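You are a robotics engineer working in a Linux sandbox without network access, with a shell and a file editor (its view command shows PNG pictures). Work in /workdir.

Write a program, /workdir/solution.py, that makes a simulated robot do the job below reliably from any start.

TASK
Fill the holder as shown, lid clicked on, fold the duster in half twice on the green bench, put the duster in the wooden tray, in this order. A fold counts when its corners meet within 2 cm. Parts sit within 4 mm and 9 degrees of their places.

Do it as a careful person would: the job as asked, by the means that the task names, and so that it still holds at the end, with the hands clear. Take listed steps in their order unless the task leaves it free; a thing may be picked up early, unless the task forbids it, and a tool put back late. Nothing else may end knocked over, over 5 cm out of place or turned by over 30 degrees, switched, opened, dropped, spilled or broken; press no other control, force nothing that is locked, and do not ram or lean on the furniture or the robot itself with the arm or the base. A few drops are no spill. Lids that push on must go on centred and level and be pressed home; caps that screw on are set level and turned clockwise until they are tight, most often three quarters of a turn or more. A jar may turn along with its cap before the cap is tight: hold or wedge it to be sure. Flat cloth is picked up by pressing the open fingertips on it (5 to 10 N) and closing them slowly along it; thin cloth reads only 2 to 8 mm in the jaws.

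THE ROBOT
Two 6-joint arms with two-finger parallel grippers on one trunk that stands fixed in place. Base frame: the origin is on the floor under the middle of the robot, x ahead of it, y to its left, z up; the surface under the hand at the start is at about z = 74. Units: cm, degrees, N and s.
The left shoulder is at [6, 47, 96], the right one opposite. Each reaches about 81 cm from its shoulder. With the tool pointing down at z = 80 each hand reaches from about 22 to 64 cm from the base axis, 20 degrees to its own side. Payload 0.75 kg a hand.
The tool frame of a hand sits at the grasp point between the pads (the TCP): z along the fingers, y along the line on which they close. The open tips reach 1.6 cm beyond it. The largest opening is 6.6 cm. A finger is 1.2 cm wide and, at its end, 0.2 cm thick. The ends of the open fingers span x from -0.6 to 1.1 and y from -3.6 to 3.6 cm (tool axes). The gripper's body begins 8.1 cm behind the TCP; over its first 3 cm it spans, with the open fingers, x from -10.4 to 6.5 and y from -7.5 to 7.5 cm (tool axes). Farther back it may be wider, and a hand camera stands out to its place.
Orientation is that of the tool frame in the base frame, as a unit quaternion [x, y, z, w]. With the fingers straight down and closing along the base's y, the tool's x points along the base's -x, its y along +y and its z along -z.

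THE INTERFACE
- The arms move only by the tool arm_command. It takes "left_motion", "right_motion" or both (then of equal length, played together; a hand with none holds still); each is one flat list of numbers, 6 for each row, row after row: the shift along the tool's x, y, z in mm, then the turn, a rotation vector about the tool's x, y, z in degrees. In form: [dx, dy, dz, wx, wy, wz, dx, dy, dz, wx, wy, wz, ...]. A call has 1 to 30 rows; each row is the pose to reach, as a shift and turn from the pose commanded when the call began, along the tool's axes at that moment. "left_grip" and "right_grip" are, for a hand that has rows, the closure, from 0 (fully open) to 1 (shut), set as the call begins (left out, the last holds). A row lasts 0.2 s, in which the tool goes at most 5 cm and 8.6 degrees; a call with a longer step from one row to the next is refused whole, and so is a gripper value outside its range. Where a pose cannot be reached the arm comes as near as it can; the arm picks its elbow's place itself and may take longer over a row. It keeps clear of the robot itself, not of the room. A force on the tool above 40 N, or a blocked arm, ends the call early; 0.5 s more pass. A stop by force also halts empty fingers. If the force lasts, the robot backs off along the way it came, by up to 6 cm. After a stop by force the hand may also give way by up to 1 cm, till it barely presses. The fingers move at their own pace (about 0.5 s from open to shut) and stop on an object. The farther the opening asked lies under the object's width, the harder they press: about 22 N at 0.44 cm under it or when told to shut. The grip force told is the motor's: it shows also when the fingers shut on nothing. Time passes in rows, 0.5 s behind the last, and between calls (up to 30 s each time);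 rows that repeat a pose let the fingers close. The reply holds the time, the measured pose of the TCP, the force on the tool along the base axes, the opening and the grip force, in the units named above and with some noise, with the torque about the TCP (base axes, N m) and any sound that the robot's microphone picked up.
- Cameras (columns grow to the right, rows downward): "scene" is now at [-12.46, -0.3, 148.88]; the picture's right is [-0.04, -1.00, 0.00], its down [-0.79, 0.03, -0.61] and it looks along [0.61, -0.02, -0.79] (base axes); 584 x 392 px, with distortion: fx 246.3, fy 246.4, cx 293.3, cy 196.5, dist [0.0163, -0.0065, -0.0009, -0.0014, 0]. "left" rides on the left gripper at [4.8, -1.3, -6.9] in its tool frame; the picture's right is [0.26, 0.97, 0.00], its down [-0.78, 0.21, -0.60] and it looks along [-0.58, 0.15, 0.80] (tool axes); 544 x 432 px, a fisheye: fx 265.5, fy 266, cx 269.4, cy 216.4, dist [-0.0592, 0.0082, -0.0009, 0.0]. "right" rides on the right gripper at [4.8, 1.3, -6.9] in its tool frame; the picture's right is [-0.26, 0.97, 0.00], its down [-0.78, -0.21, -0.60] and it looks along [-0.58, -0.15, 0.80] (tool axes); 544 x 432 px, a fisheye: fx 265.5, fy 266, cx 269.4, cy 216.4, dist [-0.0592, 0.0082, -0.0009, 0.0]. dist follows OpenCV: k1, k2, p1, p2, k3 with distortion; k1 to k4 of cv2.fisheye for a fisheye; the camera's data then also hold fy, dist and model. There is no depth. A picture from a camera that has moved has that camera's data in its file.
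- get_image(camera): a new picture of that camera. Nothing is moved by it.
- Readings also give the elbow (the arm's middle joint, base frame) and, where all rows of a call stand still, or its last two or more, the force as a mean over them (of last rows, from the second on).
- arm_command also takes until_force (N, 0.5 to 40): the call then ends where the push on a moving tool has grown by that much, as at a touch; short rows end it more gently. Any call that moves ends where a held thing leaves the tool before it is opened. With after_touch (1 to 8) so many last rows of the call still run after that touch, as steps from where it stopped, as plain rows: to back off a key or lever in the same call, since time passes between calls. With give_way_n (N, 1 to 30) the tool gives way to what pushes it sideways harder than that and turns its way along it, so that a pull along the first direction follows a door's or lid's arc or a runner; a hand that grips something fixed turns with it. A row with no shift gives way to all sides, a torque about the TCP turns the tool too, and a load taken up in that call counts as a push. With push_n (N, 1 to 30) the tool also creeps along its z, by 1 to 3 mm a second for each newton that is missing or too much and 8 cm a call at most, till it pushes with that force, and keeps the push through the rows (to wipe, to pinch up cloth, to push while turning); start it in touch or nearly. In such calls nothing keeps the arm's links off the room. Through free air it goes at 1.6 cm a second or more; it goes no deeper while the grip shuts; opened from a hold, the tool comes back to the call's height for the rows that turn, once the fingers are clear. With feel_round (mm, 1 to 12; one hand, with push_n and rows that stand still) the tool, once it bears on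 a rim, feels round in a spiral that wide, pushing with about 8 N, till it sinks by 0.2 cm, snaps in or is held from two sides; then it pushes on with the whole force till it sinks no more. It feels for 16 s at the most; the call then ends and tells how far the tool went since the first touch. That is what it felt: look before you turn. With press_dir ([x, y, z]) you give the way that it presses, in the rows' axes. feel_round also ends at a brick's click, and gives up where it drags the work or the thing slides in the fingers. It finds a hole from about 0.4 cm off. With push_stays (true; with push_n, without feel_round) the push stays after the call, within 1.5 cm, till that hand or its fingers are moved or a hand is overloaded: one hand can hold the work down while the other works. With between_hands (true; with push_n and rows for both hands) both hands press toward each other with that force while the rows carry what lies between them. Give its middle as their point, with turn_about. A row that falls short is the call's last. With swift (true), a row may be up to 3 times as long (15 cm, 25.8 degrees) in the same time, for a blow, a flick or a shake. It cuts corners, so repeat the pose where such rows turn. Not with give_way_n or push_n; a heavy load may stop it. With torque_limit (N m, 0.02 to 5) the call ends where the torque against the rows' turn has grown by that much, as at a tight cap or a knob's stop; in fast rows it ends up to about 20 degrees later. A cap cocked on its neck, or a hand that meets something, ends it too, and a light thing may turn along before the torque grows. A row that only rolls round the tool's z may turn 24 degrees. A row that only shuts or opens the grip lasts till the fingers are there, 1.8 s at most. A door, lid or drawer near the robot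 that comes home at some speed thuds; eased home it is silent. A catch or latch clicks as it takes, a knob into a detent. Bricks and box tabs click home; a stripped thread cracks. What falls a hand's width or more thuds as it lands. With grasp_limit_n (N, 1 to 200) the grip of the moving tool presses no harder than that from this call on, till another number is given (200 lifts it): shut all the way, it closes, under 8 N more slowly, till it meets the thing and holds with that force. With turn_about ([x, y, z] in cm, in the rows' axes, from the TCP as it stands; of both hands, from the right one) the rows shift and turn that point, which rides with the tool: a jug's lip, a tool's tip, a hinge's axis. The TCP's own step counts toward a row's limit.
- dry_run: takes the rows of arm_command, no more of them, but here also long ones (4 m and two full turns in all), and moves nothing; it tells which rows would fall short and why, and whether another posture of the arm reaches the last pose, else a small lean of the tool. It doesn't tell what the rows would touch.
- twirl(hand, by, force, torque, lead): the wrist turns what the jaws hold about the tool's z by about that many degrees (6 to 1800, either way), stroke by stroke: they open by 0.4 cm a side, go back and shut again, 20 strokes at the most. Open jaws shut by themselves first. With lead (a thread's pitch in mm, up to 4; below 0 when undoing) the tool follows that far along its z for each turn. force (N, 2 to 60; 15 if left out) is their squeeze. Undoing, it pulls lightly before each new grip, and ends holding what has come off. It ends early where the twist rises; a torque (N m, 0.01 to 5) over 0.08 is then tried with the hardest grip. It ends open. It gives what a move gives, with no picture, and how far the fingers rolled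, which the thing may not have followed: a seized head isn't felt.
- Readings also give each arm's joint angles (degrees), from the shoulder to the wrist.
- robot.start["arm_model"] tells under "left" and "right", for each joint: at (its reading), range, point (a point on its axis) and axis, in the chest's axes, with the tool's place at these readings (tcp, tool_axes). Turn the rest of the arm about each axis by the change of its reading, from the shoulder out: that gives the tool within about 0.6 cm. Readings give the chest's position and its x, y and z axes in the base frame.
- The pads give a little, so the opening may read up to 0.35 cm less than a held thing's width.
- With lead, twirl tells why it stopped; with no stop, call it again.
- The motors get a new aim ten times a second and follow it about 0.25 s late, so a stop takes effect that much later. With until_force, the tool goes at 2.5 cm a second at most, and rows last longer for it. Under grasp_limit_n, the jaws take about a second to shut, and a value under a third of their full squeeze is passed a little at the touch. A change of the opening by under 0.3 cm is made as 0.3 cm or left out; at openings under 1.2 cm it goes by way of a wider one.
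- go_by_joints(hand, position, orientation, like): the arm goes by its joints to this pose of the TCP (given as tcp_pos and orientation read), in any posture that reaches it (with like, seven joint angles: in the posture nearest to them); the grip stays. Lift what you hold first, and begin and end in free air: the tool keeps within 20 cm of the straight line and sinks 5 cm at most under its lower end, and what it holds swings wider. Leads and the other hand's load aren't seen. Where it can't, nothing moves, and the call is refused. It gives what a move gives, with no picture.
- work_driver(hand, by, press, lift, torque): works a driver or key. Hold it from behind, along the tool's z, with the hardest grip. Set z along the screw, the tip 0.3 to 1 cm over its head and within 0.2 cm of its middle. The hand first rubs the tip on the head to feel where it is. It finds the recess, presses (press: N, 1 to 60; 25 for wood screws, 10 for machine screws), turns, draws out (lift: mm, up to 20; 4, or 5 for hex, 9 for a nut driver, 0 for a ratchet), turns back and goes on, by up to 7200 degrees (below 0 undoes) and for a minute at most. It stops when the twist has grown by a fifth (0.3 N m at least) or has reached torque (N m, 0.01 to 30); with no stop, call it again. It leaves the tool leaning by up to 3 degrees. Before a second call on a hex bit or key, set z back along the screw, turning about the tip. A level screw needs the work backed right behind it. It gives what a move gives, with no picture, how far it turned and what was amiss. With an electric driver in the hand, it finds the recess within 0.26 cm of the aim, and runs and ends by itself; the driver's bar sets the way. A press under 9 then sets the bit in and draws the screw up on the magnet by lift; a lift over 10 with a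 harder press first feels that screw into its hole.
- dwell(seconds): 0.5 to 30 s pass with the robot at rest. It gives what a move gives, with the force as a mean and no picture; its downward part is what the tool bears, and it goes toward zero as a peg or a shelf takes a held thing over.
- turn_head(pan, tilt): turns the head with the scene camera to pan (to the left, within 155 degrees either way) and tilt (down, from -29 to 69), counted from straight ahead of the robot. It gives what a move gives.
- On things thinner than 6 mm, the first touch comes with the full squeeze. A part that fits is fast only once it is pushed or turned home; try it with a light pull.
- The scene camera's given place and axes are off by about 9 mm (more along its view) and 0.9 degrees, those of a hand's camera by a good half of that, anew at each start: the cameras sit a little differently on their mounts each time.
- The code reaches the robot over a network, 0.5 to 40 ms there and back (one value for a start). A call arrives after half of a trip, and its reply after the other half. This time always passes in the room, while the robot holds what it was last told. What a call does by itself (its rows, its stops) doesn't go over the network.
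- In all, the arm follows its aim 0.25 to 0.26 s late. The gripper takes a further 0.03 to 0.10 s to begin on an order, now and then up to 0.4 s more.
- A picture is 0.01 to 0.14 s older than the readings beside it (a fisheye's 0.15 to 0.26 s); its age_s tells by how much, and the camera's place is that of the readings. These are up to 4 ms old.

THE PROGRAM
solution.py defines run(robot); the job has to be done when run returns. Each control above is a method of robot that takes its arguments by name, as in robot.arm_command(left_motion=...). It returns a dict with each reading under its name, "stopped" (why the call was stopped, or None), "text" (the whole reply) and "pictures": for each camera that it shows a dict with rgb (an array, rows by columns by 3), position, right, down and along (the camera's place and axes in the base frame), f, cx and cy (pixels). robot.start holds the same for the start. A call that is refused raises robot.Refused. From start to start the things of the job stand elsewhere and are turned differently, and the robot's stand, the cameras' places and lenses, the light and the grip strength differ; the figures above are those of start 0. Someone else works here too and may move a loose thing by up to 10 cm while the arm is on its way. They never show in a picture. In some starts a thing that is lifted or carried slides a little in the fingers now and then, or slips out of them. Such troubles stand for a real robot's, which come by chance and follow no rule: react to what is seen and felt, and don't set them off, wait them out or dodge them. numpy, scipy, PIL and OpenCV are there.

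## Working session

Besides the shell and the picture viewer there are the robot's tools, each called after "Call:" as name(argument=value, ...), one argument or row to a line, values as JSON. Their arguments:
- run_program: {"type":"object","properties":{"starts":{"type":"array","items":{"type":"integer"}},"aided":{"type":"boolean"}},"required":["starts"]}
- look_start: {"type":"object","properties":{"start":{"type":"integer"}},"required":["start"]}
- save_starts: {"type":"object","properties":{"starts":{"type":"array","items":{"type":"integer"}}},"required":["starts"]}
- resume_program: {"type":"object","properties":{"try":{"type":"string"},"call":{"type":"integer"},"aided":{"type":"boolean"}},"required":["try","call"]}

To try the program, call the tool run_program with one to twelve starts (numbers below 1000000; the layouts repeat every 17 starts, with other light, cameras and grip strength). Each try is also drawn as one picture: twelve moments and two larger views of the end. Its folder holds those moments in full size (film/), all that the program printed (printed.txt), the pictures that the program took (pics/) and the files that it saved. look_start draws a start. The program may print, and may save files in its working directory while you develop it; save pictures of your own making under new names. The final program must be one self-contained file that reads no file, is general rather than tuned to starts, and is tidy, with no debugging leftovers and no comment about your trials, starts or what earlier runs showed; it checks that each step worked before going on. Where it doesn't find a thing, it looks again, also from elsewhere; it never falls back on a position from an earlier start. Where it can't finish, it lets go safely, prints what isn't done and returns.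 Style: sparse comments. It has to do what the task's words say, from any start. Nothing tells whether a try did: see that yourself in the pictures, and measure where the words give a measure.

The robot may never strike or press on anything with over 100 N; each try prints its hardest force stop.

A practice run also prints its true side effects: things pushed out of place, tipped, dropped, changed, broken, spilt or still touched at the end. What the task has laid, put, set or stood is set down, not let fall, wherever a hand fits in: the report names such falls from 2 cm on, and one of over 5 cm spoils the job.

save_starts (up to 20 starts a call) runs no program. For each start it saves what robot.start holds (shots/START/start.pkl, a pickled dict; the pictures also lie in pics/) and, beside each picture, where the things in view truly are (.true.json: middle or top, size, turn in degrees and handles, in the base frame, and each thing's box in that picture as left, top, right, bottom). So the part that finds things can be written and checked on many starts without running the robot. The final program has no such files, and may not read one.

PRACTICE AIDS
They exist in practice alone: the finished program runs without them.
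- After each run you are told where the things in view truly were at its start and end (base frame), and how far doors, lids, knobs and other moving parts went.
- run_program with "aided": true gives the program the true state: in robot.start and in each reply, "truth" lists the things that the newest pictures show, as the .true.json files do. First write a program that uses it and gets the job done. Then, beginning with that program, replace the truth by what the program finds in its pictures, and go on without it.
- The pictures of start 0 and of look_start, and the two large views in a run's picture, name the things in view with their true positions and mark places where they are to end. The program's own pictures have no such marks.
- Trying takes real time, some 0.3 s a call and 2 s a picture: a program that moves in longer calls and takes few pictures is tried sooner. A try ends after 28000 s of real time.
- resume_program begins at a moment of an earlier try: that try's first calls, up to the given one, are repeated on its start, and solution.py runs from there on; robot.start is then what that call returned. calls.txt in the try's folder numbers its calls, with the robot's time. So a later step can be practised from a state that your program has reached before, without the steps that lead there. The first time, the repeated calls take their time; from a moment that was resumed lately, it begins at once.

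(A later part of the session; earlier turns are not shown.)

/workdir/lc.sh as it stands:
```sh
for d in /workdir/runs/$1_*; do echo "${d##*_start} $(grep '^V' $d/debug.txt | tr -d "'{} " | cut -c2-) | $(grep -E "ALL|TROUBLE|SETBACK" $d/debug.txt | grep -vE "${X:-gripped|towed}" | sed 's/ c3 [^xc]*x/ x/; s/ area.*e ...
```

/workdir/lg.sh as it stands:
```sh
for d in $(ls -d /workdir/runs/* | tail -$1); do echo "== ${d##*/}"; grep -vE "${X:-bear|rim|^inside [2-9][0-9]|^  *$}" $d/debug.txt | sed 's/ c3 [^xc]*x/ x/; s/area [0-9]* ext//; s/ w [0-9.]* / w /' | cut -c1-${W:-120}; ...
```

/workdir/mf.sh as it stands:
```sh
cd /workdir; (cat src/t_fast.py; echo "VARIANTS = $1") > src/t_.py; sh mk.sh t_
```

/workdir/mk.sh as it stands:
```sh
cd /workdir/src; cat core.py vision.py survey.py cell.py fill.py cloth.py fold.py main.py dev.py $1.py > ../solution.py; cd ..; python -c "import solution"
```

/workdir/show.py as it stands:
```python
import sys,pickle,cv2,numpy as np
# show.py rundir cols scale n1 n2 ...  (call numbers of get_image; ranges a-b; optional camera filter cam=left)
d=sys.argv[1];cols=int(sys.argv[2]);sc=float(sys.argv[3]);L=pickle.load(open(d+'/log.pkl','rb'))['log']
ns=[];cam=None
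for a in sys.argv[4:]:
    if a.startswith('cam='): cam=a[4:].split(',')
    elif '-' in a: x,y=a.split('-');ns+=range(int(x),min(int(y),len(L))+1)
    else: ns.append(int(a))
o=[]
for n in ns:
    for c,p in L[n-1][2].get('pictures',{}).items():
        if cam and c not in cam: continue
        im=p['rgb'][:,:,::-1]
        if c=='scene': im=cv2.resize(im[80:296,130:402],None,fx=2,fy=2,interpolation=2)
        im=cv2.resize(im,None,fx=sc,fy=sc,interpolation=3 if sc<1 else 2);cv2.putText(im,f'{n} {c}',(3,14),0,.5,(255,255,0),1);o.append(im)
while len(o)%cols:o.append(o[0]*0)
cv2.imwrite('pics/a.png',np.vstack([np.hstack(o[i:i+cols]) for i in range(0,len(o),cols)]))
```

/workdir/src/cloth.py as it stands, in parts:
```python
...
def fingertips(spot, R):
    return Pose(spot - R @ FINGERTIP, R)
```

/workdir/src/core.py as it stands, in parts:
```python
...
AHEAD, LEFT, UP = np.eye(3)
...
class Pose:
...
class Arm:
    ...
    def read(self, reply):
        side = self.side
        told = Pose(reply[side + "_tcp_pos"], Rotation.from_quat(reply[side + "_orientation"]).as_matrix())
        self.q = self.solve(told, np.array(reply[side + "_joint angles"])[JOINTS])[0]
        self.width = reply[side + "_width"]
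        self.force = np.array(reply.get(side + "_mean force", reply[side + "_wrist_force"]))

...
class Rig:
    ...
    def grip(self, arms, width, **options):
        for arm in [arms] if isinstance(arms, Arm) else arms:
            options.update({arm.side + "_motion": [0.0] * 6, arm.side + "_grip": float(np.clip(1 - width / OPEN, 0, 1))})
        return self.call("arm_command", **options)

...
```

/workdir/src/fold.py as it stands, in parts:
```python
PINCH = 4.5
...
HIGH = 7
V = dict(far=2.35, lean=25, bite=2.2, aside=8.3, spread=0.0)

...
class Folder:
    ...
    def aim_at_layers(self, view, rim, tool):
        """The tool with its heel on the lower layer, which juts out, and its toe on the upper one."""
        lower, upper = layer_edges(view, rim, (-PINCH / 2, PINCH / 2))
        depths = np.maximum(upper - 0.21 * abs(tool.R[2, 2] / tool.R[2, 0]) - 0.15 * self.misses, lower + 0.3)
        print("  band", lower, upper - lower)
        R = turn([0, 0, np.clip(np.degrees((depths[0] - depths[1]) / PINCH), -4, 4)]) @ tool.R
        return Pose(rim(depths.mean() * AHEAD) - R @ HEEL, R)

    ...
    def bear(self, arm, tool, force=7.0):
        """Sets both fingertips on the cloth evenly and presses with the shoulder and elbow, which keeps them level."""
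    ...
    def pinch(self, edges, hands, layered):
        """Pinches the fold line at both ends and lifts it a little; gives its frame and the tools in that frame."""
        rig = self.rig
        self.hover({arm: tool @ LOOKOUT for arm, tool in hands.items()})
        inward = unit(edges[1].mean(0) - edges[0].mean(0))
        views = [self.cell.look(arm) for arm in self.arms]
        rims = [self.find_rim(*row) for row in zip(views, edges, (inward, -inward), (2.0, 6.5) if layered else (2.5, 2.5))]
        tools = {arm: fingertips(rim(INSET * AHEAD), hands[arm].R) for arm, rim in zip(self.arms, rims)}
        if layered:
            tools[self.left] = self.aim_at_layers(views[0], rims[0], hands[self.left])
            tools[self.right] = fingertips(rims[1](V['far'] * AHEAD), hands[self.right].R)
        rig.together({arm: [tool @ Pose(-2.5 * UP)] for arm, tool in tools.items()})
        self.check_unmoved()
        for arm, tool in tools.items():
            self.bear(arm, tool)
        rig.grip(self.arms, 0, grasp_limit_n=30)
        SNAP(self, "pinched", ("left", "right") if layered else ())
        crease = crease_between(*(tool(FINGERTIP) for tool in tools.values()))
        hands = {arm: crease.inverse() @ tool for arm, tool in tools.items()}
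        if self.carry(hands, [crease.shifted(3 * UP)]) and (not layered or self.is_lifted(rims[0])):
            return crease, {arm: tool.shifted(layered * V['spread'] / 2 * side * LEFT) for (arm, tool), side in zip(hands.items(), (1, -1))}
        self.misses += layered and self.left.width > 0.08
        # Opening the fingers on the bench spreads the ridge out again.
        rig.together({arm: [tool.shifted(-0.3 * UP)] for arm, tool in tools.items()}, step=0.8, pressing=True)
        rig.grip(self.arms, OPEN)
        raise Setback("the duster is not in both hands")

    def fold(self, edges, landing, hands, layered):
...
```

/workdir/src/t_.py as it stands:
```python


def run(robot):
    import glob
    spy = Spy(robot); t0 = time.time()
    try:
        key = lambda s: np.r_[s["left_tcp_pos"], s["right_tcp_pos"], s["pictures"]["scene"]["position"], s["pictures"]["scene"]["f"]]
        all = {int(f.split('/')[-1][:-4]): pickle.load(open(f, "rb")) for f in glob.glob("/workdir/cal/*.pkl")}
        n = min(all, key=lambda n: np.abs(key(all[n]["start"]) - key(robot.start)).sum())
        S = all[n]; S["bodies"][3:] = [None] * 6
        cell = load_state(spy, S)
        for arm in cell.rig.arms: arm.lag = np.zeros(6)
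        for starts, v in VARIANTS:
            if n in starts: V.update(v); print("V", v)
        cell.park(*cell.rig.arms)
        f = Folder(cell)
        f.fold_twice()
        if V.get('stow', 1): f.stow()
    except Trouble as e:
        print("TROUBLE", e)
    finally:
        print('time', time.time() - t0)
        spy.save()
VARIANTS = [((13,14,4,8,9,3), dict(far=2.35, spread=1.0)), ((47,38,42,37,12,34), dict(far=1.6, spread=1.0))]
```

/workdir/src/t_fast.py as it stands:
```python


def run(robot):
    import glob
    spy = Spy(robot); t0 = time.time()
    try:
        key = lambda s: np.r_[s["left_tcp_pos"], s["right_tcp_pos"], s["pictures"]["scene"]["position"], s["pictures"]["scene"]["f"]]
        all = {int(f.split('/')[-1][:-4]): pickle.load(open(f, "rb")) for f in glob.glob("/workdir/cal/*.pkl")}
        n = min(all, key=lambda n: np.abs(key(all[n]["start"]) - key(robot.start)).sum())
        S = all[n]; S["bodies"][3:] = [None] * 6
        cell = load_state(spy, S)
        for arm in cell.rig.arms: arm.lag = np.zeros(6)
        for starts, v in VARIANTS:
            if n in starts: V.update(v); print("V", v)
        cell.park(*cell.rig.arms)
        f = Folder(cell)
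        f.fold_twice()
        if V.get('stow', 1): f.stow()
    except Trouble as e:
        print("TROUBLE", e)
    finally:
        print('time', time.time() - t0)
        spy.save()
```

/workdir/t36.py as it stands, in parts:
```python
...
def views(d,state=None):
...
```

Call:
resume_program(
  try="093_start8",
  call=66,
  aided=true,
)

```text
start 8: the program ran to its end; ended at 157 s after 17 calls; force stops 0; side effects: none; picture: runs/098_start8/film.png
truly, at the start (base frame, cm): polish tin middle [40.7, 20.7, 76.1], turned -104.0 degrees; lemon oil bottle middle [41.3, 39.5, 78.7], turned -97.0 degrees; round wax brush middle [49.6, 29.5, 79.6], turned 103.0 degrees; pale filler stick middle [37.8, 32.3, 77.1], turned 117.0 degrees; dark filler stick middle [56.9, 46.0, 77.1], turned -82.0 degrees; red lid middle [29.5, 40.2, 74.6], turned 76.0 degrees; duster middle [47.6, -4.9, 74.0], its own corners [[30.5, 13.4, 74.1], [29.7, -20.9, 74.1], [63.8, -22.4, 74.1], [64.6, 11.8, 74.1]], 100% lying open; green bench top [65.0, -3.0, 74.0], turned -90.0 degrees; wooden tray top [55.9, -43.3, 74.5], turned -63.0 degrees
truly, at the end (base frame, cm): polish tin middle [40.7, 20.7, 76.1], turned -104.0 degrees; lemon oil bottle middle [41.3, 39.5, 78.7], turned -97.0 degrees; round wax brush middle [49.6, 29.5, 79.6], turned 103.0 degrees; pale filler stick middle [37.8, 32.3, 77.1], turned 117.0 degrees; dark filler stick middle [56.9, 46.0, 77.1], turned -82.0 degrees; red lid middle [29.5, 40.2, 74.6], turned 76.0 degrees; duster middle [35.9, -6.2, 74.3], its own corners [[28.7, 4.0, 74.1], [28.5, 1.5, 74.4], [28.1, 1.4, 74.3], [28.2, 2.8, 74.2]], 28% lying open; green bench top [65.0, -3.0, 74.0], turned -90.0 degrees;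 wooden tray top [55.9, -43.3, 74.5], turned -63.0 degrees; wooden tray middle [55.9, -43.3, 75.5], turned -63.0 degrees
```

```bash
cd /workdir && X="zzz" sh lg.sh 1; python show.py runs/098_start8 4 0.7 1-30 cam=right
```

```text
== 098_start8
2 outline  16.4 17.2 x 0.3 0.2 -0.1 y 1.4 -0.7 -1.2 ALL 2.6
5 look [0. 2. 0.] x 0.3 0.2 -0.1 y 1.4 -0.7 -1.2 ALL 2.6
   bear 1 [ 0.   -0.03 -0.24] tilt -0.01 F [-0.41  0.58  9.51]
11 pinched 0.23 x 0.5 -0.2 -0.4 y 1.3 -2.6 -2.0 z -0.1 0.5 0 ALL 4.0 w 0.23
14 moved x 0.5 0.3 -0.1 y 1.2 -1.4 -1.4 ALL 2.7
17 off x 0.5 0.3 -0.1 y 1.2 -1.3 -1.4 ALL 2.7
```

View /workdir/pics/a.png

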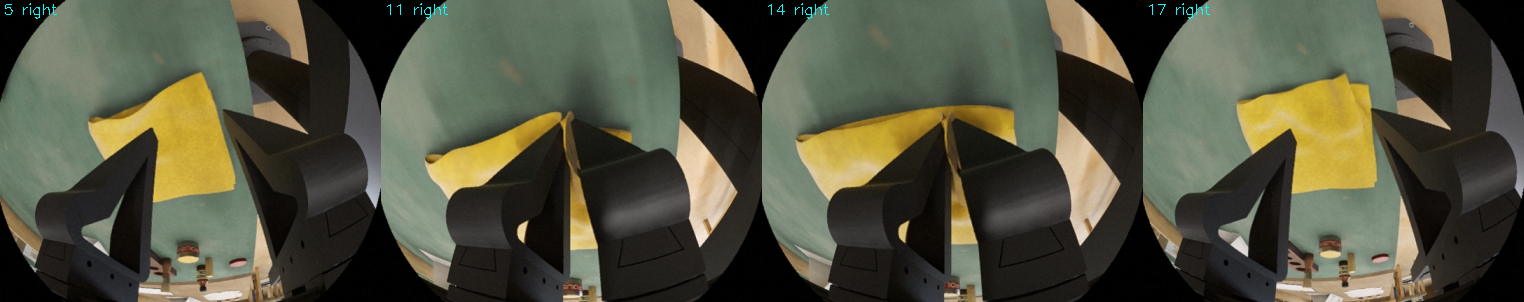

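```bash
cd /workdir && python - <<'E'
s=open('src/fold.py').read()
s=s.replace("spread=0.0)","spread=0.0, ls=0.0, rs=0.0, gap=0.21, wide=4.5, force=7.0)")
s=s.replace("""            tools[self.left] = self.aim_at_layers(views[0], rims[0], hands[self.left])
            tools[self.right] = fingertips(rims[1](V['far'] * AHEAD), hands[self.right].R)
""","""            tools[self.left] = self.aim_at_layers(views[0], rims[0] @ Pose(V['ls'] * LEFT), hands[self.left])
            tools[self.right] = fingertips(rims[1]((V['far'], -V['rs'], 0)), hands[self.right].R)
            if V['wide'] != PINCH: rig.grip(self.left, V['wide'])
""")
s=s.replace("upper - 0.21 * abs","upper - V['gap'] * abs")
s=s.replace("            self.bear(arm, tool)\n","            self.bear(arm, tool, V['force'] if layered and arm is self.left else 7.0)\n")
open('src/fold.py','w').write(s)
E
sh mf.sh "[((13,3,42), dict(ls=.6,rs=.6,stow=0)), ((14,9,38), dict(ls=.6,rs=-.6,stow=0)), ((4,47,12), dict(ls=-.4,rs=.6,stow=0)), ((8,37,34), dict(ls=-.4,rs=-.6,stow=0))]"
```

```text
(no output)
```

Call:
run_program(
  starts=[13,14,4,8,9,3,47,38,42,37,12,34],
  aided=true,
)

```text
start 13: the program ran to its end; ended at 141 s after 63 calls; force stops 0; side effects: none; picture: runs/099_start13/film.png
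truly, at the start (base frame, cm): polish tin middle [45.0, 33.1, 76.1], turned -153.0 degrees; lemon oil bottle middle [44.9, 61.3, 78.7], turned 135.0 degrees; round wax brush middle [48.6, 40.9, 79.6], turned -35.0 degrees; pale filler stick middle [49.1, 54.9, 77.1], turned -142.0 degrees; dark filler stick middle [36.3, 27.8, 77.1], turned -67.0 degrees; red lid middle [33.7, 49.2, 74.6], turned 39.0 degrees; duster middle [43.5, 4.9, 74.0], its own corners [[26.9, 23.7, 74.1], [25.1, -10.6, 74.1], [59.2, -13.1, 74.1], [61.0, 21.2, 74.1]], 100% lying open; green bench top [65.0, 7.0, 74.0], turned -90.0 degrees; wooden tray top [48.6, -33.5, 74.5], turned -78.0 degrees; wooden tray middle [48.6, -33.5, 75.5], turned -78.0 degrees
truly, at the end (base frame, cm): polish tin middle [45.0, 33.1, 76.1], turned -153.0 degrees; lemon oil bottle middle [44.9, 61.3, 78.7], turned 135.0 degrees; round wax brush middle [48.6, 40.9, 79.6], turned -35.0 degrees; pale filler stick middle [49.1, 54.9, 77.1], turned -142.0 degrees; dark filler stick middle [36.3, 27.8, 77.1], turned -67.0 degrees; red lid middle [33.7, 49.2, 74.6], turned 39.0 degrees; duster middle [35.9, -7.9, 74.8], its own corners [[29.1, 0.3, 74.1], [28.1, 0.0, 74.2], [28.3, 1.6, 74.1], [30.1, 0.8, 74.1]], 27% lying open; green bench top [65.0, 7.0, 74.0], turned -90.0 degrees; wooden tray top [48.6, -33.5, 74.5], turned -78.0 degrees; wooden tray middle [48.6, -33.5, 75.5], turned -78.0 degrees

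start 14: the program ran to its end; ended at 151 s after 63 calls; force stops 0; side effects: none; picture: runs/099_start14/film.png
truly, at the start (base frame, cm): polish tin middle [42.9, 17.9, 76.1], turned -173.0 degrees; lemon oil bottle middle [39.8, 43.7, 78.7], turned 147.0 degrees; round wax brush middle [44.9, 34.7, 79.6], turned -68.0 degrees; pale filler stick middle [45.1, 24.0, 77.1], turned -115.0 degrees; dark filler stick middle [28.2, 32.2, 77.1], turned -125.0 degrees; red lid middle [37.4, 34.0, 74.6], turned -174.0 degrees; duster middle [47.0, -3.1, 74.0], its own corners [[29.7, 14.9, 74.1], [29.4, -19.5, 74.1], [63.5, -20.3, 74.1], [63.8, 14.0, 74.1]], 100% lying open; green bench top [65.0, -3.0, 74.0], turned -90.0 degrees; wooden tray top [44.2, -36.3, 74.5], turned -78.0 degrees
truly, at the end (base frame, cm): polish tin middle [42.9, 17.9, 76.1], turned -173.0 degrees; lemon oil bottle middle [39.8, 43.7, 78.7], turned 147.0 degrees; round wax brush middle [44.9, 34.7, 79.6], turned -68.0 degrees; pale filler stick middle [45.1, 24.0, 77.1], turned -115.0 degrees; dark filler stick middle [28.2, 32.2, 77.1], turned -125.0 degrees; red lid middle [37.4, 34.0, 74.6], turned -174.0 degrees; duster middle [38.1, -11.0, 75.0], its own corners [[31.5, -1.9, 74.1], [29.0, -4.8, 74.2], [28.2, -4.3, 74.1], [30.2, -4.7, 74.1]], 27% lying open; green bench top [65.0, -3.0, 74.0], turned -90.0 degrees; wooden tray top [44.2, -36.3, 74.5], turned -78.0 degrees; wooden tray middle [44.2, -36.3, 75.5], turned -78.0 degrees

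start 4: the program ran to its end; ended at 150 s after 70 calls; force stops 0; side effects: none; picture: runs/099_start4/film.png
truly, at the start (base frame, cm): polish tin middle [45.1, 20.2, 76.1], turned 174.0 degrees; lemon oil bottle middle [28.2, 36.7, 78.7], turned 114.0 degrees; round wax brush middle [55.0, 48.4, 79.6], turned 48.0 degrees; pale filler stick middle [42.3, 38.7, 77.1], turned -110.0 degrees; dark filler stick middle [47.3, 27.7, 77.1], turned 65.0 degrees; red lid middle [36.2, 23.6, 74.6], turned 104.0 degrees; duster middle [43.7, -6.0, 74.0], its own corners [[26.7, 12.4, 74.1], [25.7, -22.0, 74.1], [59.9, -23.5, 74.1], [60.7, 10.7, 74.1]], 100% lying open; green bench top [65.0, -3.0, 74.0], turned -90.0 degrees; wooden tray top [55.1, -39.1, 74.5], turned -94.0 degrees
truly, at the end (base frame, cm): polish tin middle [45.1, 20.2, 76.1], turned 174.0 degrees; lemon oil bottle middle [28.2, 36.7, 78.7], turned 114.0 degrees; round wax brush middle [55.0, 48.4, 79.6], turned 48.0 degrees; pale filler stick middle [42.3, 38.7, 77.1], turned -110.0 degrees; dark filler stick middle [47.3, 27.7, 77.1], turned 65.0 degrees; red lid middle [36.2, 23.6, 74.6], turned 104.0 degrees; duster middle [35.5, -8.9, 75.3], its own corners [[26.5, -4.4, 74.1], [28.8, -1.8, 74.3], [27.7, -0.1, 74.2], [27.7, -0.6, 74.1]], 24% lying open; green bench top [65.0, -3.0, 74.0], turned -90.0 degrees; wooden tray top [55.1, -39.1, 74.5], turned -94.0 degrees; wooden tray middle [55.1, -39.1, 75.5], turned -94.0 degrees

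start 8: the program ran to its end; ended at 140 s after 65 calls; force stops 0; side effects: none; picture: runs/099_start8/film.png
truly, at the start (base frame, cm): polish tin middle [40.7, 20.7, 76.1], turned -104.0 degrees; lemon oil bottle middle [41.3, 39.5, 78.7], turned -97.0 degrees; round wax brush middle [49.6, 29.5, 79.6], turned 103.0 degrees; pale filler stick middle [37.8, 32.3, 77.1], turned 117.0 degrees; dark filler stick middle [56.9, 46.0, 77.1], turned -82.0 degrees; red lid middle [29.5, 40.2, 74.6], turned 76.0 degrees; duster middle [47.6, -4.9, 74.0], its own corners [[30.5, 13.4, 74.1], [29.7, -20.9, 74.1], [63.8, -22.4, 74.1], [64.6, 11.8, 74.1]], 100% lying open; green bench top [65.0, -3.0, 74.0], turned -90.0 degrees; wooden tray top [55.9, -43.3, 74.5], turned -63.0 degrees
truly, at the end (base frame, cm): polish tin middle [40.7, 20.7, 76.1], turned -104.0 degrees; lemon oil bottle middle [41.3, 39.5, 78.7], turned -97.0 degrees; round wax brush middle [49.6, 29.5, 79.6], turned 103.0 degrees; pale filler stick middle [37.8, 32.3, 77.1], turned 117.0 degrees; dark filler stick middle [56.9, 46.0, 77.1], turned -82.0 degrees; red lid middle [29.5, 40.2, 74.6], turned 76.0 degrees; duster middle [36.5, -6.0, 74.9], its own corners [[27.6, 2.5, 74.1], [29.8, 0.8, 74.4], [28.0, 1.1, 74.3], [28.0, 2.4, 74.2]], 25% lying open; green bench top [65.0, -3.0, 74.0], turned -90.0 degrees; wooden tray top [55.9, -43.3, 74.5], turned -63.0 degrees; wooden tray middle [55.9, -43.3, 75.5], turned -63.0 degrees

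start 9: the program ran to its end; ended at 134 s after 62 calls; force stops 0; side effects: none; picture: runs/099_start9/film.png
truly, at the start (base frame, cm): polish tin middle [40.1, 29.4, 76.1], turned 36.0 degrees; lemon oil bottle middle [41.5, 17.8, 78.7], turned 180.0 degrees; round wax brush middle [41.0, 39.8, 79.6], turned -85.0 degrees; pale filler stick middle [32.5, 30.5, 77.1], turned -55.0 degrees; dark filler stick middle [47.7, 43.1, 77.1], turned 42.0 degrees; red lid middle [41.7, 47.8, 74.6], turned 80.0 degrees; duster middle [44.3, -3.4, 74.0], its own corners [[25.5, 13.2, 74.1], [28.0, -21.1, 74.1], [62.2, -19.3, 74.1], [59.7, 15.0, 74.1]], 100% lying open; green bench top [65.0, -3.0, 74.0], turned -90.0 degrees; wooden tray top [55.9, -44.2, 74.5], turned -75.0 degrees
truly, at the end (base frame, cm): polish tin middle [40.1, 29.4, 76.1], turned 36.0 degrees; lemon oil bottle middle [41.5, 17.8, 78.7], turned 180.0 degrees; round wax brush middle [41.0, 39.8, 79.6], turned -85.0 degrees; pale filler stick middle [32.5, 30.5, 77.1], turned -55.0 degrees; dark filler stick middle [47.7, 43.1, 77.1], turned 42.0 degrees; red lid middle [41.7, 47.8, 74.6], turned 80.0 degrees; duster middle [36.3, -4.8, 75.1], its own corners [[29.7, 5.1, 74.1], [29.5, 2.6, 74.4], [28.6, 3.6, 74.2], [30.4, 4.7, 74.2]], 27% lying open; green bench top [65.0, -3.0, 74.0], turned -90.0 degrees; wooden tray top [55.9, -44.2, 74.5], turned -75.0 degrees; wooden tray middle [55.9, -44.2, 75.5], turned -75.0 degrees

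start 3: the program ran to its end; ended at 136 s after 65 calls; force stops 0; side effects: none; picture: runs/099_start3/film.png
truly, at the start (base frame, cm): polish tin middle [36.4, 29.0, 76.1], turned -5.0 degrees; lemon oil bottle middle [26.7, 48.6, 78.7], turned 24.0 degrees; round wax brush middle [24.7, 40.5, 79.6], turned -137.0 degrees; pale filler stick middle [30.2, 33.5, 77.1], turned -83.0 degrees; dark filler stick middle [39.6, 57.8, 77.1], turned -53.0 degrees; red lid middle [27.3, 26.4, 74.6], turned 106.0 degrees; duster middle [39.9, 1.3, 74.0], its own corners [[20.8, 17.4, 74.1], [24.1, -16.8, 74.1], [58.1, -14.1, 74.1], [54.8, 20.0, 74.1]], 100% lying open; green bench top [60.0, 2.0, 74.0], turned -90.0 degrees; wooden tray middle [47.4, -35.8, 75.5], turned -75.0 degrees
truly, at the end (base frame, cm): polish tin middle [36.4, 29.0, 76.1], turned -5.0 degrees; lemon oil bottle middle [26.7, 48.6, 78.7], turned 24.0 degrees; round wax brush middle [24.7, 40.5, 79.6], turned -137.0 degrees; pale filler stick middle [30.2, 33.5, 77.1], turned -83.0 degrees; dark filler stick middle [39.6, 57.8, 77.1], turned -53.0 degrees; red lid middle [27.3, 26.4, 74.6], turned 106.0 degrees; duster middle [35.4, -5.3, 74.7], its own corners [[29.0, 3.8, 74.1], [28.0, 2.6, 74.3], [26.9, 3.2, 74.1], [27.5, 3.0, 74.1]], 27% lying open; green bench top [60.0, 2.0, 74.0], turned -90.0 degrees; wooden tray top [47.4, -35.8, 74.5], turned -75.0 degrees; wooden tray middle [47.4, -35.8, 75.5], turned -75.0 degrees

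start 47: the program ran to its end; ended at 138 s after 66 calls; force stops 0; side effects: none; picture: runs/099_start47/film.png
truly, at the start (base frame, cm): polish tin middle [45.0, 33.1, 76.1], turned -153.0 degrees; lemon oil bottle middle [44.9, 61.2, 78.7], turned 135.0 degrees; round wax brush middle [48.6, 40.9, 79.6], turned -35.0 degrees; pale filler stick middle [49.1, 54.9, 77.1], turned -142.0 degrees; dark filler stick middle [36.3, 27.8, 77.1], turned -67.0 degrees; red lid middle [33.7, 49.2, 74.6], turned 39.0 degrees; duster middle [43.5, 4.9, 74.0], its own corners [[26.9, 23.7, 74.1], [25.1, -10.6, 74.1], [59.2, -13.1, 74.1], [61.0, 21.2, 74.1]], 100% lying open; green bench top [65.0, 7.0, 74.0], turned -90.0 degrees; wooden tray top [48.5, -33.5, 74.5], turned -78.0 degrees; wooden tray middle [48.5, -33.5, 75.5], turned -78.0 degrees
truly, at the end (base frame, cm): polish tin middle [45.0, 33.1, 76.1], turned -153.0 degrees; lemon oil bottle middle [44.9, 61.2, 78.7], turned 135.0 degrees; round wax brush middle [48.6, 40.9, 79.6], turned -35.0 degrees; pale filler stick middle [49.1, 54.9, 77.1], turned -142.0 degrees; dark filler stick middle [36.3, 27.8, 77.1], turned -67.0 degrees; red lid middle [33.7, 49.2, 74.6], turned 39.0 degrees; duster middle [36.7, -8.3, 74.6], its own corners [[27.3, -2.2, 74.1], [30.7, 0.9, 74.1], [28.3, 0.5, 74.1], [28.5, -0.5, 74.1]], 27% lying open; green bench top [65.0, 7.0, 74.0], turned -90.0 degrees; wooden tray top [48.5, -33.5, 74.5], turned -78.0 degrees; wooden tray middle [48.5, -33.5, 75.5], turned -78.0 degrees

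start 38: the program ran to its end; ended at 141 s after 67 calls; force stops 0; side effects: none; picture: runs/099_start38/film.png
truly, at the start (base frame, cm): polish tin middle [45.1, 20.2, 76.1], turned 174.0 degrees; lemon oil bottle middle [28.3, 36.7, 78.7], turned 114.0 degrees; round wax brush middle [55.0, 48.4, 79.6], turned 48.0 degrees; pale filler stick middle [42.3, 38.7, 77.1], turned -110.0 degrees; dark filler stick middle [47.3, 27.7, 77.1], turned 65.0 degrees; red lid middle [36.2, 23.6, 74.6], turned 104.0 degrees; duster middle [43.7, -6.0, 74.0], its own corners [[26.7, 12.4, 74.1], [25.7, -22.0, 74.1], [59.9, -23.6, 74.1], [60.7, 10.7, 74.1]], 100% lying open; green bench top [65.0, -3.0, 74.0], turned -90.0 degrees; wooden tray top [55.1, -39.1, 74.5], turned -94.0 degrees
truly, at the end (base frame, cm): polish tin middle [45.1, 20.2, 76.1], turned 174.0 degrees; lemon oil bottle middle [28.3, 36.7, 78.7], turned 114.0 degrees; round wax brush middle [55.0, 48.4, 79.6], turned 48.0 degrees; pale filler stick middle [42.3, 38.7, 77.1], turned -110.0 degrees; dark filler stick middle [47.3, 27.7, 77.1], turned 65.0 degrees; red lid middle [36.2, 23.6, 74.6], turned 104.0 degrees; duster middle [36.6, -8.3, 75.1], its own corners [[29.3, -1.0, 74.1], [28.8, -1.5, 74.4], [28.5, -0.2, 74.2], [29.4, -0.6, 74.1]], 25% lying open; green bench top [65.0, -3.0, 74.0], turned -90.0 degrees; wooden tray top [55.1, -39.1, 74.5], turned -94.0 degrees; wooden tray middle [55.1, -39.1, 75.5], turned -94.0 degrees

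start 42: the program ran to its end; ended at 133 s after 63 calls; force stops 0; side effects: none; picture: runs/099_start42/film.png
truly, at the start (base frame, cm): polish tin middle [40.7, 20.7, 76.1], turned -104.0 degrees; lemon oil bottle middle [41.3, 39.5, 78.7], turned -97.0 degrees; round wax brush middle [49.6, 29.5, 79.6], turned 103.0 degrees; pale filler stick middle [37.8, 32.3, 77.1], turned 117.0 degrees; dark filler stick middle [56.9, 46.0, 77.1], turned -82.0 degrees; red lid middle [29.5, 40.2, 74.6], turned 76.0 degrees; duster middle [47.6, -4.9, 74.0], its own corners [[30.5, 13.4, 74.1], [29.7, -20.9, 74.1], [63.8, -22.4, 74.1], [64.6, 11.9, 74.1]], 100% lying open; green bench top [65.0, -3.0, 74.0], turned -90.0 degrees; wooden tray top [55.9, -43.3, 74.5], turned -63.0 degrees
truly, at the end (base frame, cm): polish tin middle [40.7, 20.7, 76.1], turned -104.0 degrees; lemon oil bottle middle [41.3, 39.5, 78.7], turned -97.0 degrees; round wax brush middle [49.6, 29.5, 79.6], turned 103.0 degrees; pale filler stick middle [37.8, 32.3, 77.1], turned 117.0 degrees; dark filler stick middle [56.9, 46.0, 77.1], turned -82.0 degrees; red lid middle [29.5, 40.2, 74.6], turned 76.0 degrees; duster middle [36.2, -5.9, 74.9], its own corners [[29.2, 2.2, 74.1], [28.2, 1.4, 74.3], [28.7, 3.0, 74.1], [30.2, 2.9, 74.1]], 26% lying open; green bench top [65.0, -3.0, 74.0], turned -90.0 degrees; wooden tray top [55.9, -43.3, 74.5], turned -63.0 degrees; wooden tray middle [55.9, -43.3, 75.5], turned -63.0 degrees

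start 37: the program ran to its end; ended at 148 s after 68 calls; force stops 0; side effects: none; picture: runs/099_start37/film.png
truly, at the start (base frame, cm): polish tin middle [36.4, 29.0, 76.1], turned -5.0 degrees; lemon oil bottle middle [26.7, 48.6, 78.7], turned 24.0 degrees; round wax brush middle [24.7, 40.5, 79.6], turned -137.0 degrees; pale filler stick middle [30.2, 33.5, 77.1], turned -83.0 degrees; dark filler stick middle [39.6, 57.8, 77.1], turned -53.0 degrees; red lid middle [27.3, 26.4, 74.6], turned 106.0 degrees; duster middle [39.9, 1.3, 74.0], its own corners [[20.8, 17.4, 74.1], [24.0, -16.8, 74.1], [58.1, -14.2, 74.1], [54.8, 20.0, 74.1]], 100% lying open; green bench top [60.0, 2.0, 74.0], turned -90.0 degrees; wooden tray top [47.4, -35.8, 74.5], turned -75.0 degrees
truly, at the end (base frame, cm): polish tin middle [36.4, 29.0, 76.1], turned -5.0 degrees; lemon oil bottle middle [26.7, 48.6, 78.7], turned 24.0 degrees; round wax brush middle [24.7, 40.5, 79.6], turned -137.0 degrees; pale filler stick middle [30.2, 33.5, 77.1], turned -83.0 degrees; dark filler stick middle [39.6, 57.8, 77.1], turned -53.0 degrees; red lid middle [27.3, 26.4, 74.6], turned 106.0 degrees; duster middle [34.9, -5.3, 75.1], its own corners [[28.5, 3.3, 74.1], [27.0, 1.7, 74.4], [26.8, 2.9, 74.2], [27.4, 3.8, 74.1]], 27% lying open; green bench top [60.0, 2.0, 74.0], turned -90.0 degrees; wooden tray top [47.4, -35.8, 74.5], turned -75.0 degrees; wooden tray middle [47.4, -35.8, 75.5], turned -75.0 degrees

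start 12: the program ran to its end; ended at 154 s after 68 calls; force stops 0; side effects: none; picture: runs/099_start12/film.png
truly, at the start (base frame, cm): polish tin middle [27.4, 36.7, 76.1], turned -134.0 degrees; lemon oil bottle middle [26.7, 26.8, 78.7], turned 75.0 degrees; round wax brush middle [38.6, 44.1, 79.6], turned 120.0 degrees; pale filler stick middle [32.4, 51.0, 77.1], turned -79.0 degrees; dark filler stick middle [37.2, 35.7, 77.1], turned 15.0 degrees; red lid middle [31.7, 19.6, 74.6], turned 16.0 degrees; duster middle [40.2, -0.9, 74.0], its own corners [[23.2, 17.5, 74.1], [22.2, -16.9, 74.1], [56.4, -18.5, 74.1], [57.2, 15.8, 74.1]], 100% lying open; green bench top [60.0, -3.0, 74.0], turned -90.0 degrees; wooden tray top [51.3, -44.4, 74.5], turned -96.0 degrees
truly, at the end (base frame, cm): polish tin middle [27.4, 36.7, 76.1], turned -134.0 degrees; lemon oil bottle middle [26.7, 26.8, 78.7], turned 75.0 degrees; round wax brush middle [38.6, 44.1, 79.6], turned 120.0 degrees; pale filler stick middle [32.4, 51.0, 77.1], turned -79.0 degrees; dark filler stick middle [37.2, 35.7, 77.1], turned 15.0 degrees; red lid middle [31.7, 19.6, 74.6], turned 16.0 degrees; duster middle [36.4, -11.2, 74.4], its own corners [[28.2, -3.2, 74.1], [31.2, -1.0, 74.1], [27.8, -3.1, 74.3], [28.1, -3.9, 74.2]], 28% lying open; green bench top [60.0, -3.0, 74.0], turned -90.0 degrees; wooden tray top [51.3, -44.4, 74.5], turned -96.0 degrees; wooden tray middle [51.3, -44.4, 75.5], turned -96.0 degrees

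start 34: the program ran to its end; ended at 249 s after 116 calls; force stops 0; side effects: none; picture: runs/099_start34/film.png
truly, at the start (base frame, cm): polish tin middle [42.6, 28.0, 76.1], turned -127.0 degrees; lemon oil bottle middle [49.0, 45.1, 78.7], turned 162.0 degrees; round wax brush middle [49.6, 22.2, 79.6], turned -173.0 degrees; pale filler stick middle [43.6, 42.2, 77.1], turned 76.0 degrees; dark filler stick middle [29.1, 27.3, 77.1], turned -91.0 degrees; red lid middle [39.0, 18.1, 74.6], turned 103.0 degrees; duster middle [49.1, -3.8, 74.0], its own corners [[31.6, 14.1, 74.1], [31.5, -20.2, 74.1], [65.7, -21.0, 74.1], [65.8, 13.4, 74.1]], 100% lying open; green bench top [65.0, -3.0, 74.0], turned -90.0 degrees; wooden tray top [45.5, -36.4, 74.5], turned -105.0 degrees; leaflet middle [80.7, 25.6, 87.3], turned -107.0 degrees
truly, at the end (base frame, cm): polish tin middle [42.6, 28.0, 76.1], turned -127.0 degrees; lemon oil bottle middle [49.0, 45.1, 78.7], turned 162.0 degrees; round wax brush middle [49.6, 22.2, 79.6], turned -173.0 degrees; pale filler stick middle [43.6, 42.2, 77.1], turned 76.0 degrees; dark filler stick middle [29.1, 27.3, 77.1], turned -91.0 degrees; red lid middle [38.8, 18.4, 74.6], turned 99.0 degrees; duster middle [35.8, -5.4, 74.8], its own corners [[27.4, 4.5, 74.1], [30.9, 3.5, 74.4], [29.2, 2.8, 74.3], [28.1, 3.0, 74.2]], 27% lying open; green bench top [65.0, -3.0, 74.0], turned -90.0 degrees; wooden tray top [45.5, -36.4, 74.5], turned -105.0 degrees; wooden tray middle [45.5, -36.4, 75.5], turned -105.0 degrees
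```

```bash
cd /workdir && sh lc.sh 099 | sed 's/,stow:0//' | sort -k2
```

```text
34 ls:-0.4,rs:-0.6 |  SETBACK the duster is not in both hands|H x 1.0 -6.4 -4.0 y 0.4 -0.8 -1.5 z -1.0 3.6 1.1 ALL 8.8 w 0.18|x -0.7 2.8 1.1 y 1.5 0.5 -0.2 ALL 3.7|
8 ls:-0.4,rs:-0.6 | H x 0.7 -2.0 -2.3 y -0.2 -2.6 -2.3 z -0.2 2.2 0.3 ALL 4.3 w 0.17|x -0.4 1.8 0 y 0.1 -1.6 -1.3 ALL 2.8|
37 ls:-0.4,rs:-0.6 | H x 1.2 -2.0 -2.0 y -1.8 -3.6 -2.4 ALL 4.1 w 0.16|x 1.1 -0.4 -0.6 y -0.5 -2.1 -0.9 ALL 2.2|
4 ls:-0.4,rs:0.6 | H x 1.0 -2.1 -1.9 y -4.0 -1.9 -0.7 z -1.2 1.3 -0.2 ALL 4.5 w 0.19|x -1.2 1.1 0 y -3.8 -1.2 0.5 ALL 4.5|
12 ls:-0.4,rs:0.6 | H x 1.1 -1.1 -0.3 y -0.9 1.4 -0.1 z -0.8 3.0 0 ALL 5.0 w 0.19|x 0.1 3.1 -0.3 y 0.7 2.9 0.8 ALL 4.2|
47 ls:-0.4,rs:0.6 | H x 1.4 -0.9 -0.1 y -1.6 0.3 -0.3 z -1.2 2.2 -0.1 ALL 4.5 w 0.18|x -1.2 2.2 -0.2 y -1.7 1.4 1.0 ALL 4.6|
14 ls:0.6,rs:-0.6 | H x -0.5 -5.0 -4.3 y 1.2 -1.8 -1.1 z -0.1 0.4 -0.5 ALL 5.4 w 0.21|x 1.3 -1.2 -2.0 y 2.8 -0.1 0.4 ALL 4.1|
38 ls:0.6,rs:-0.6 | H x 0.1 -4.1 -4.2 y -1.1 -3.7 -2.1 z -0.7 0.2 -0.4 ALL 5.5 w 0.16|x -0.1 -0.6 -0.9 y -0.4 -0.9 0.4 ALL 1.3|
9 ls:0.6,rs:-0.6 | H x 2.9 -0.5 -0.9 y 0 -2.0 -1.0 z -1.0 0.3 -1.0 ALL 4.2 w 0.18|x -0.7 -0.9 -1.8 y 0.4 -2.1 -1.1 ALL 2.5|
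13 ls:0.6,rs:0.6 | H x -0.2 -4.2 -2.1 y -1.5 -1.5 0.2 z -1.1 -1.1 -1.4 ALL 4.6 w 0.2|x -1.0 -2.0 -1.8 y -0.5 -0.8 0.8 ALL 2.2|
42 ls:0.6,rs:0.6 | H x -0.3 -5.3 -4.3 y -1.7 -2.6 -0.8 z -1.0 -0.7 -0.9 ALL 5.9 w 0.18|x -1.0 -2.0 -1.5 y -0.7 -1.5 0.1 ALL 2.5|
3 ls:0.6,rs:0.6 | H x 0.1 -2.9 -1.3 y -0.2 -1.4 -0.6 z 0.4 1.0 0 ALL 3.4 w 0.16|x 1.5 0.5 -0.6 y 0.8 -0.4 0.2 ALL 2.2|
```

```bash
cd /workdir && sh mf.sh "[((13,3,42,14,9,38), dict(ls=.25,rs=.5,stow=1)), ((4,47,12,8,37,34), dict(ls=.2,rs=.5,wide=3.7,stow=1))]"
```

```text
(no output)
```

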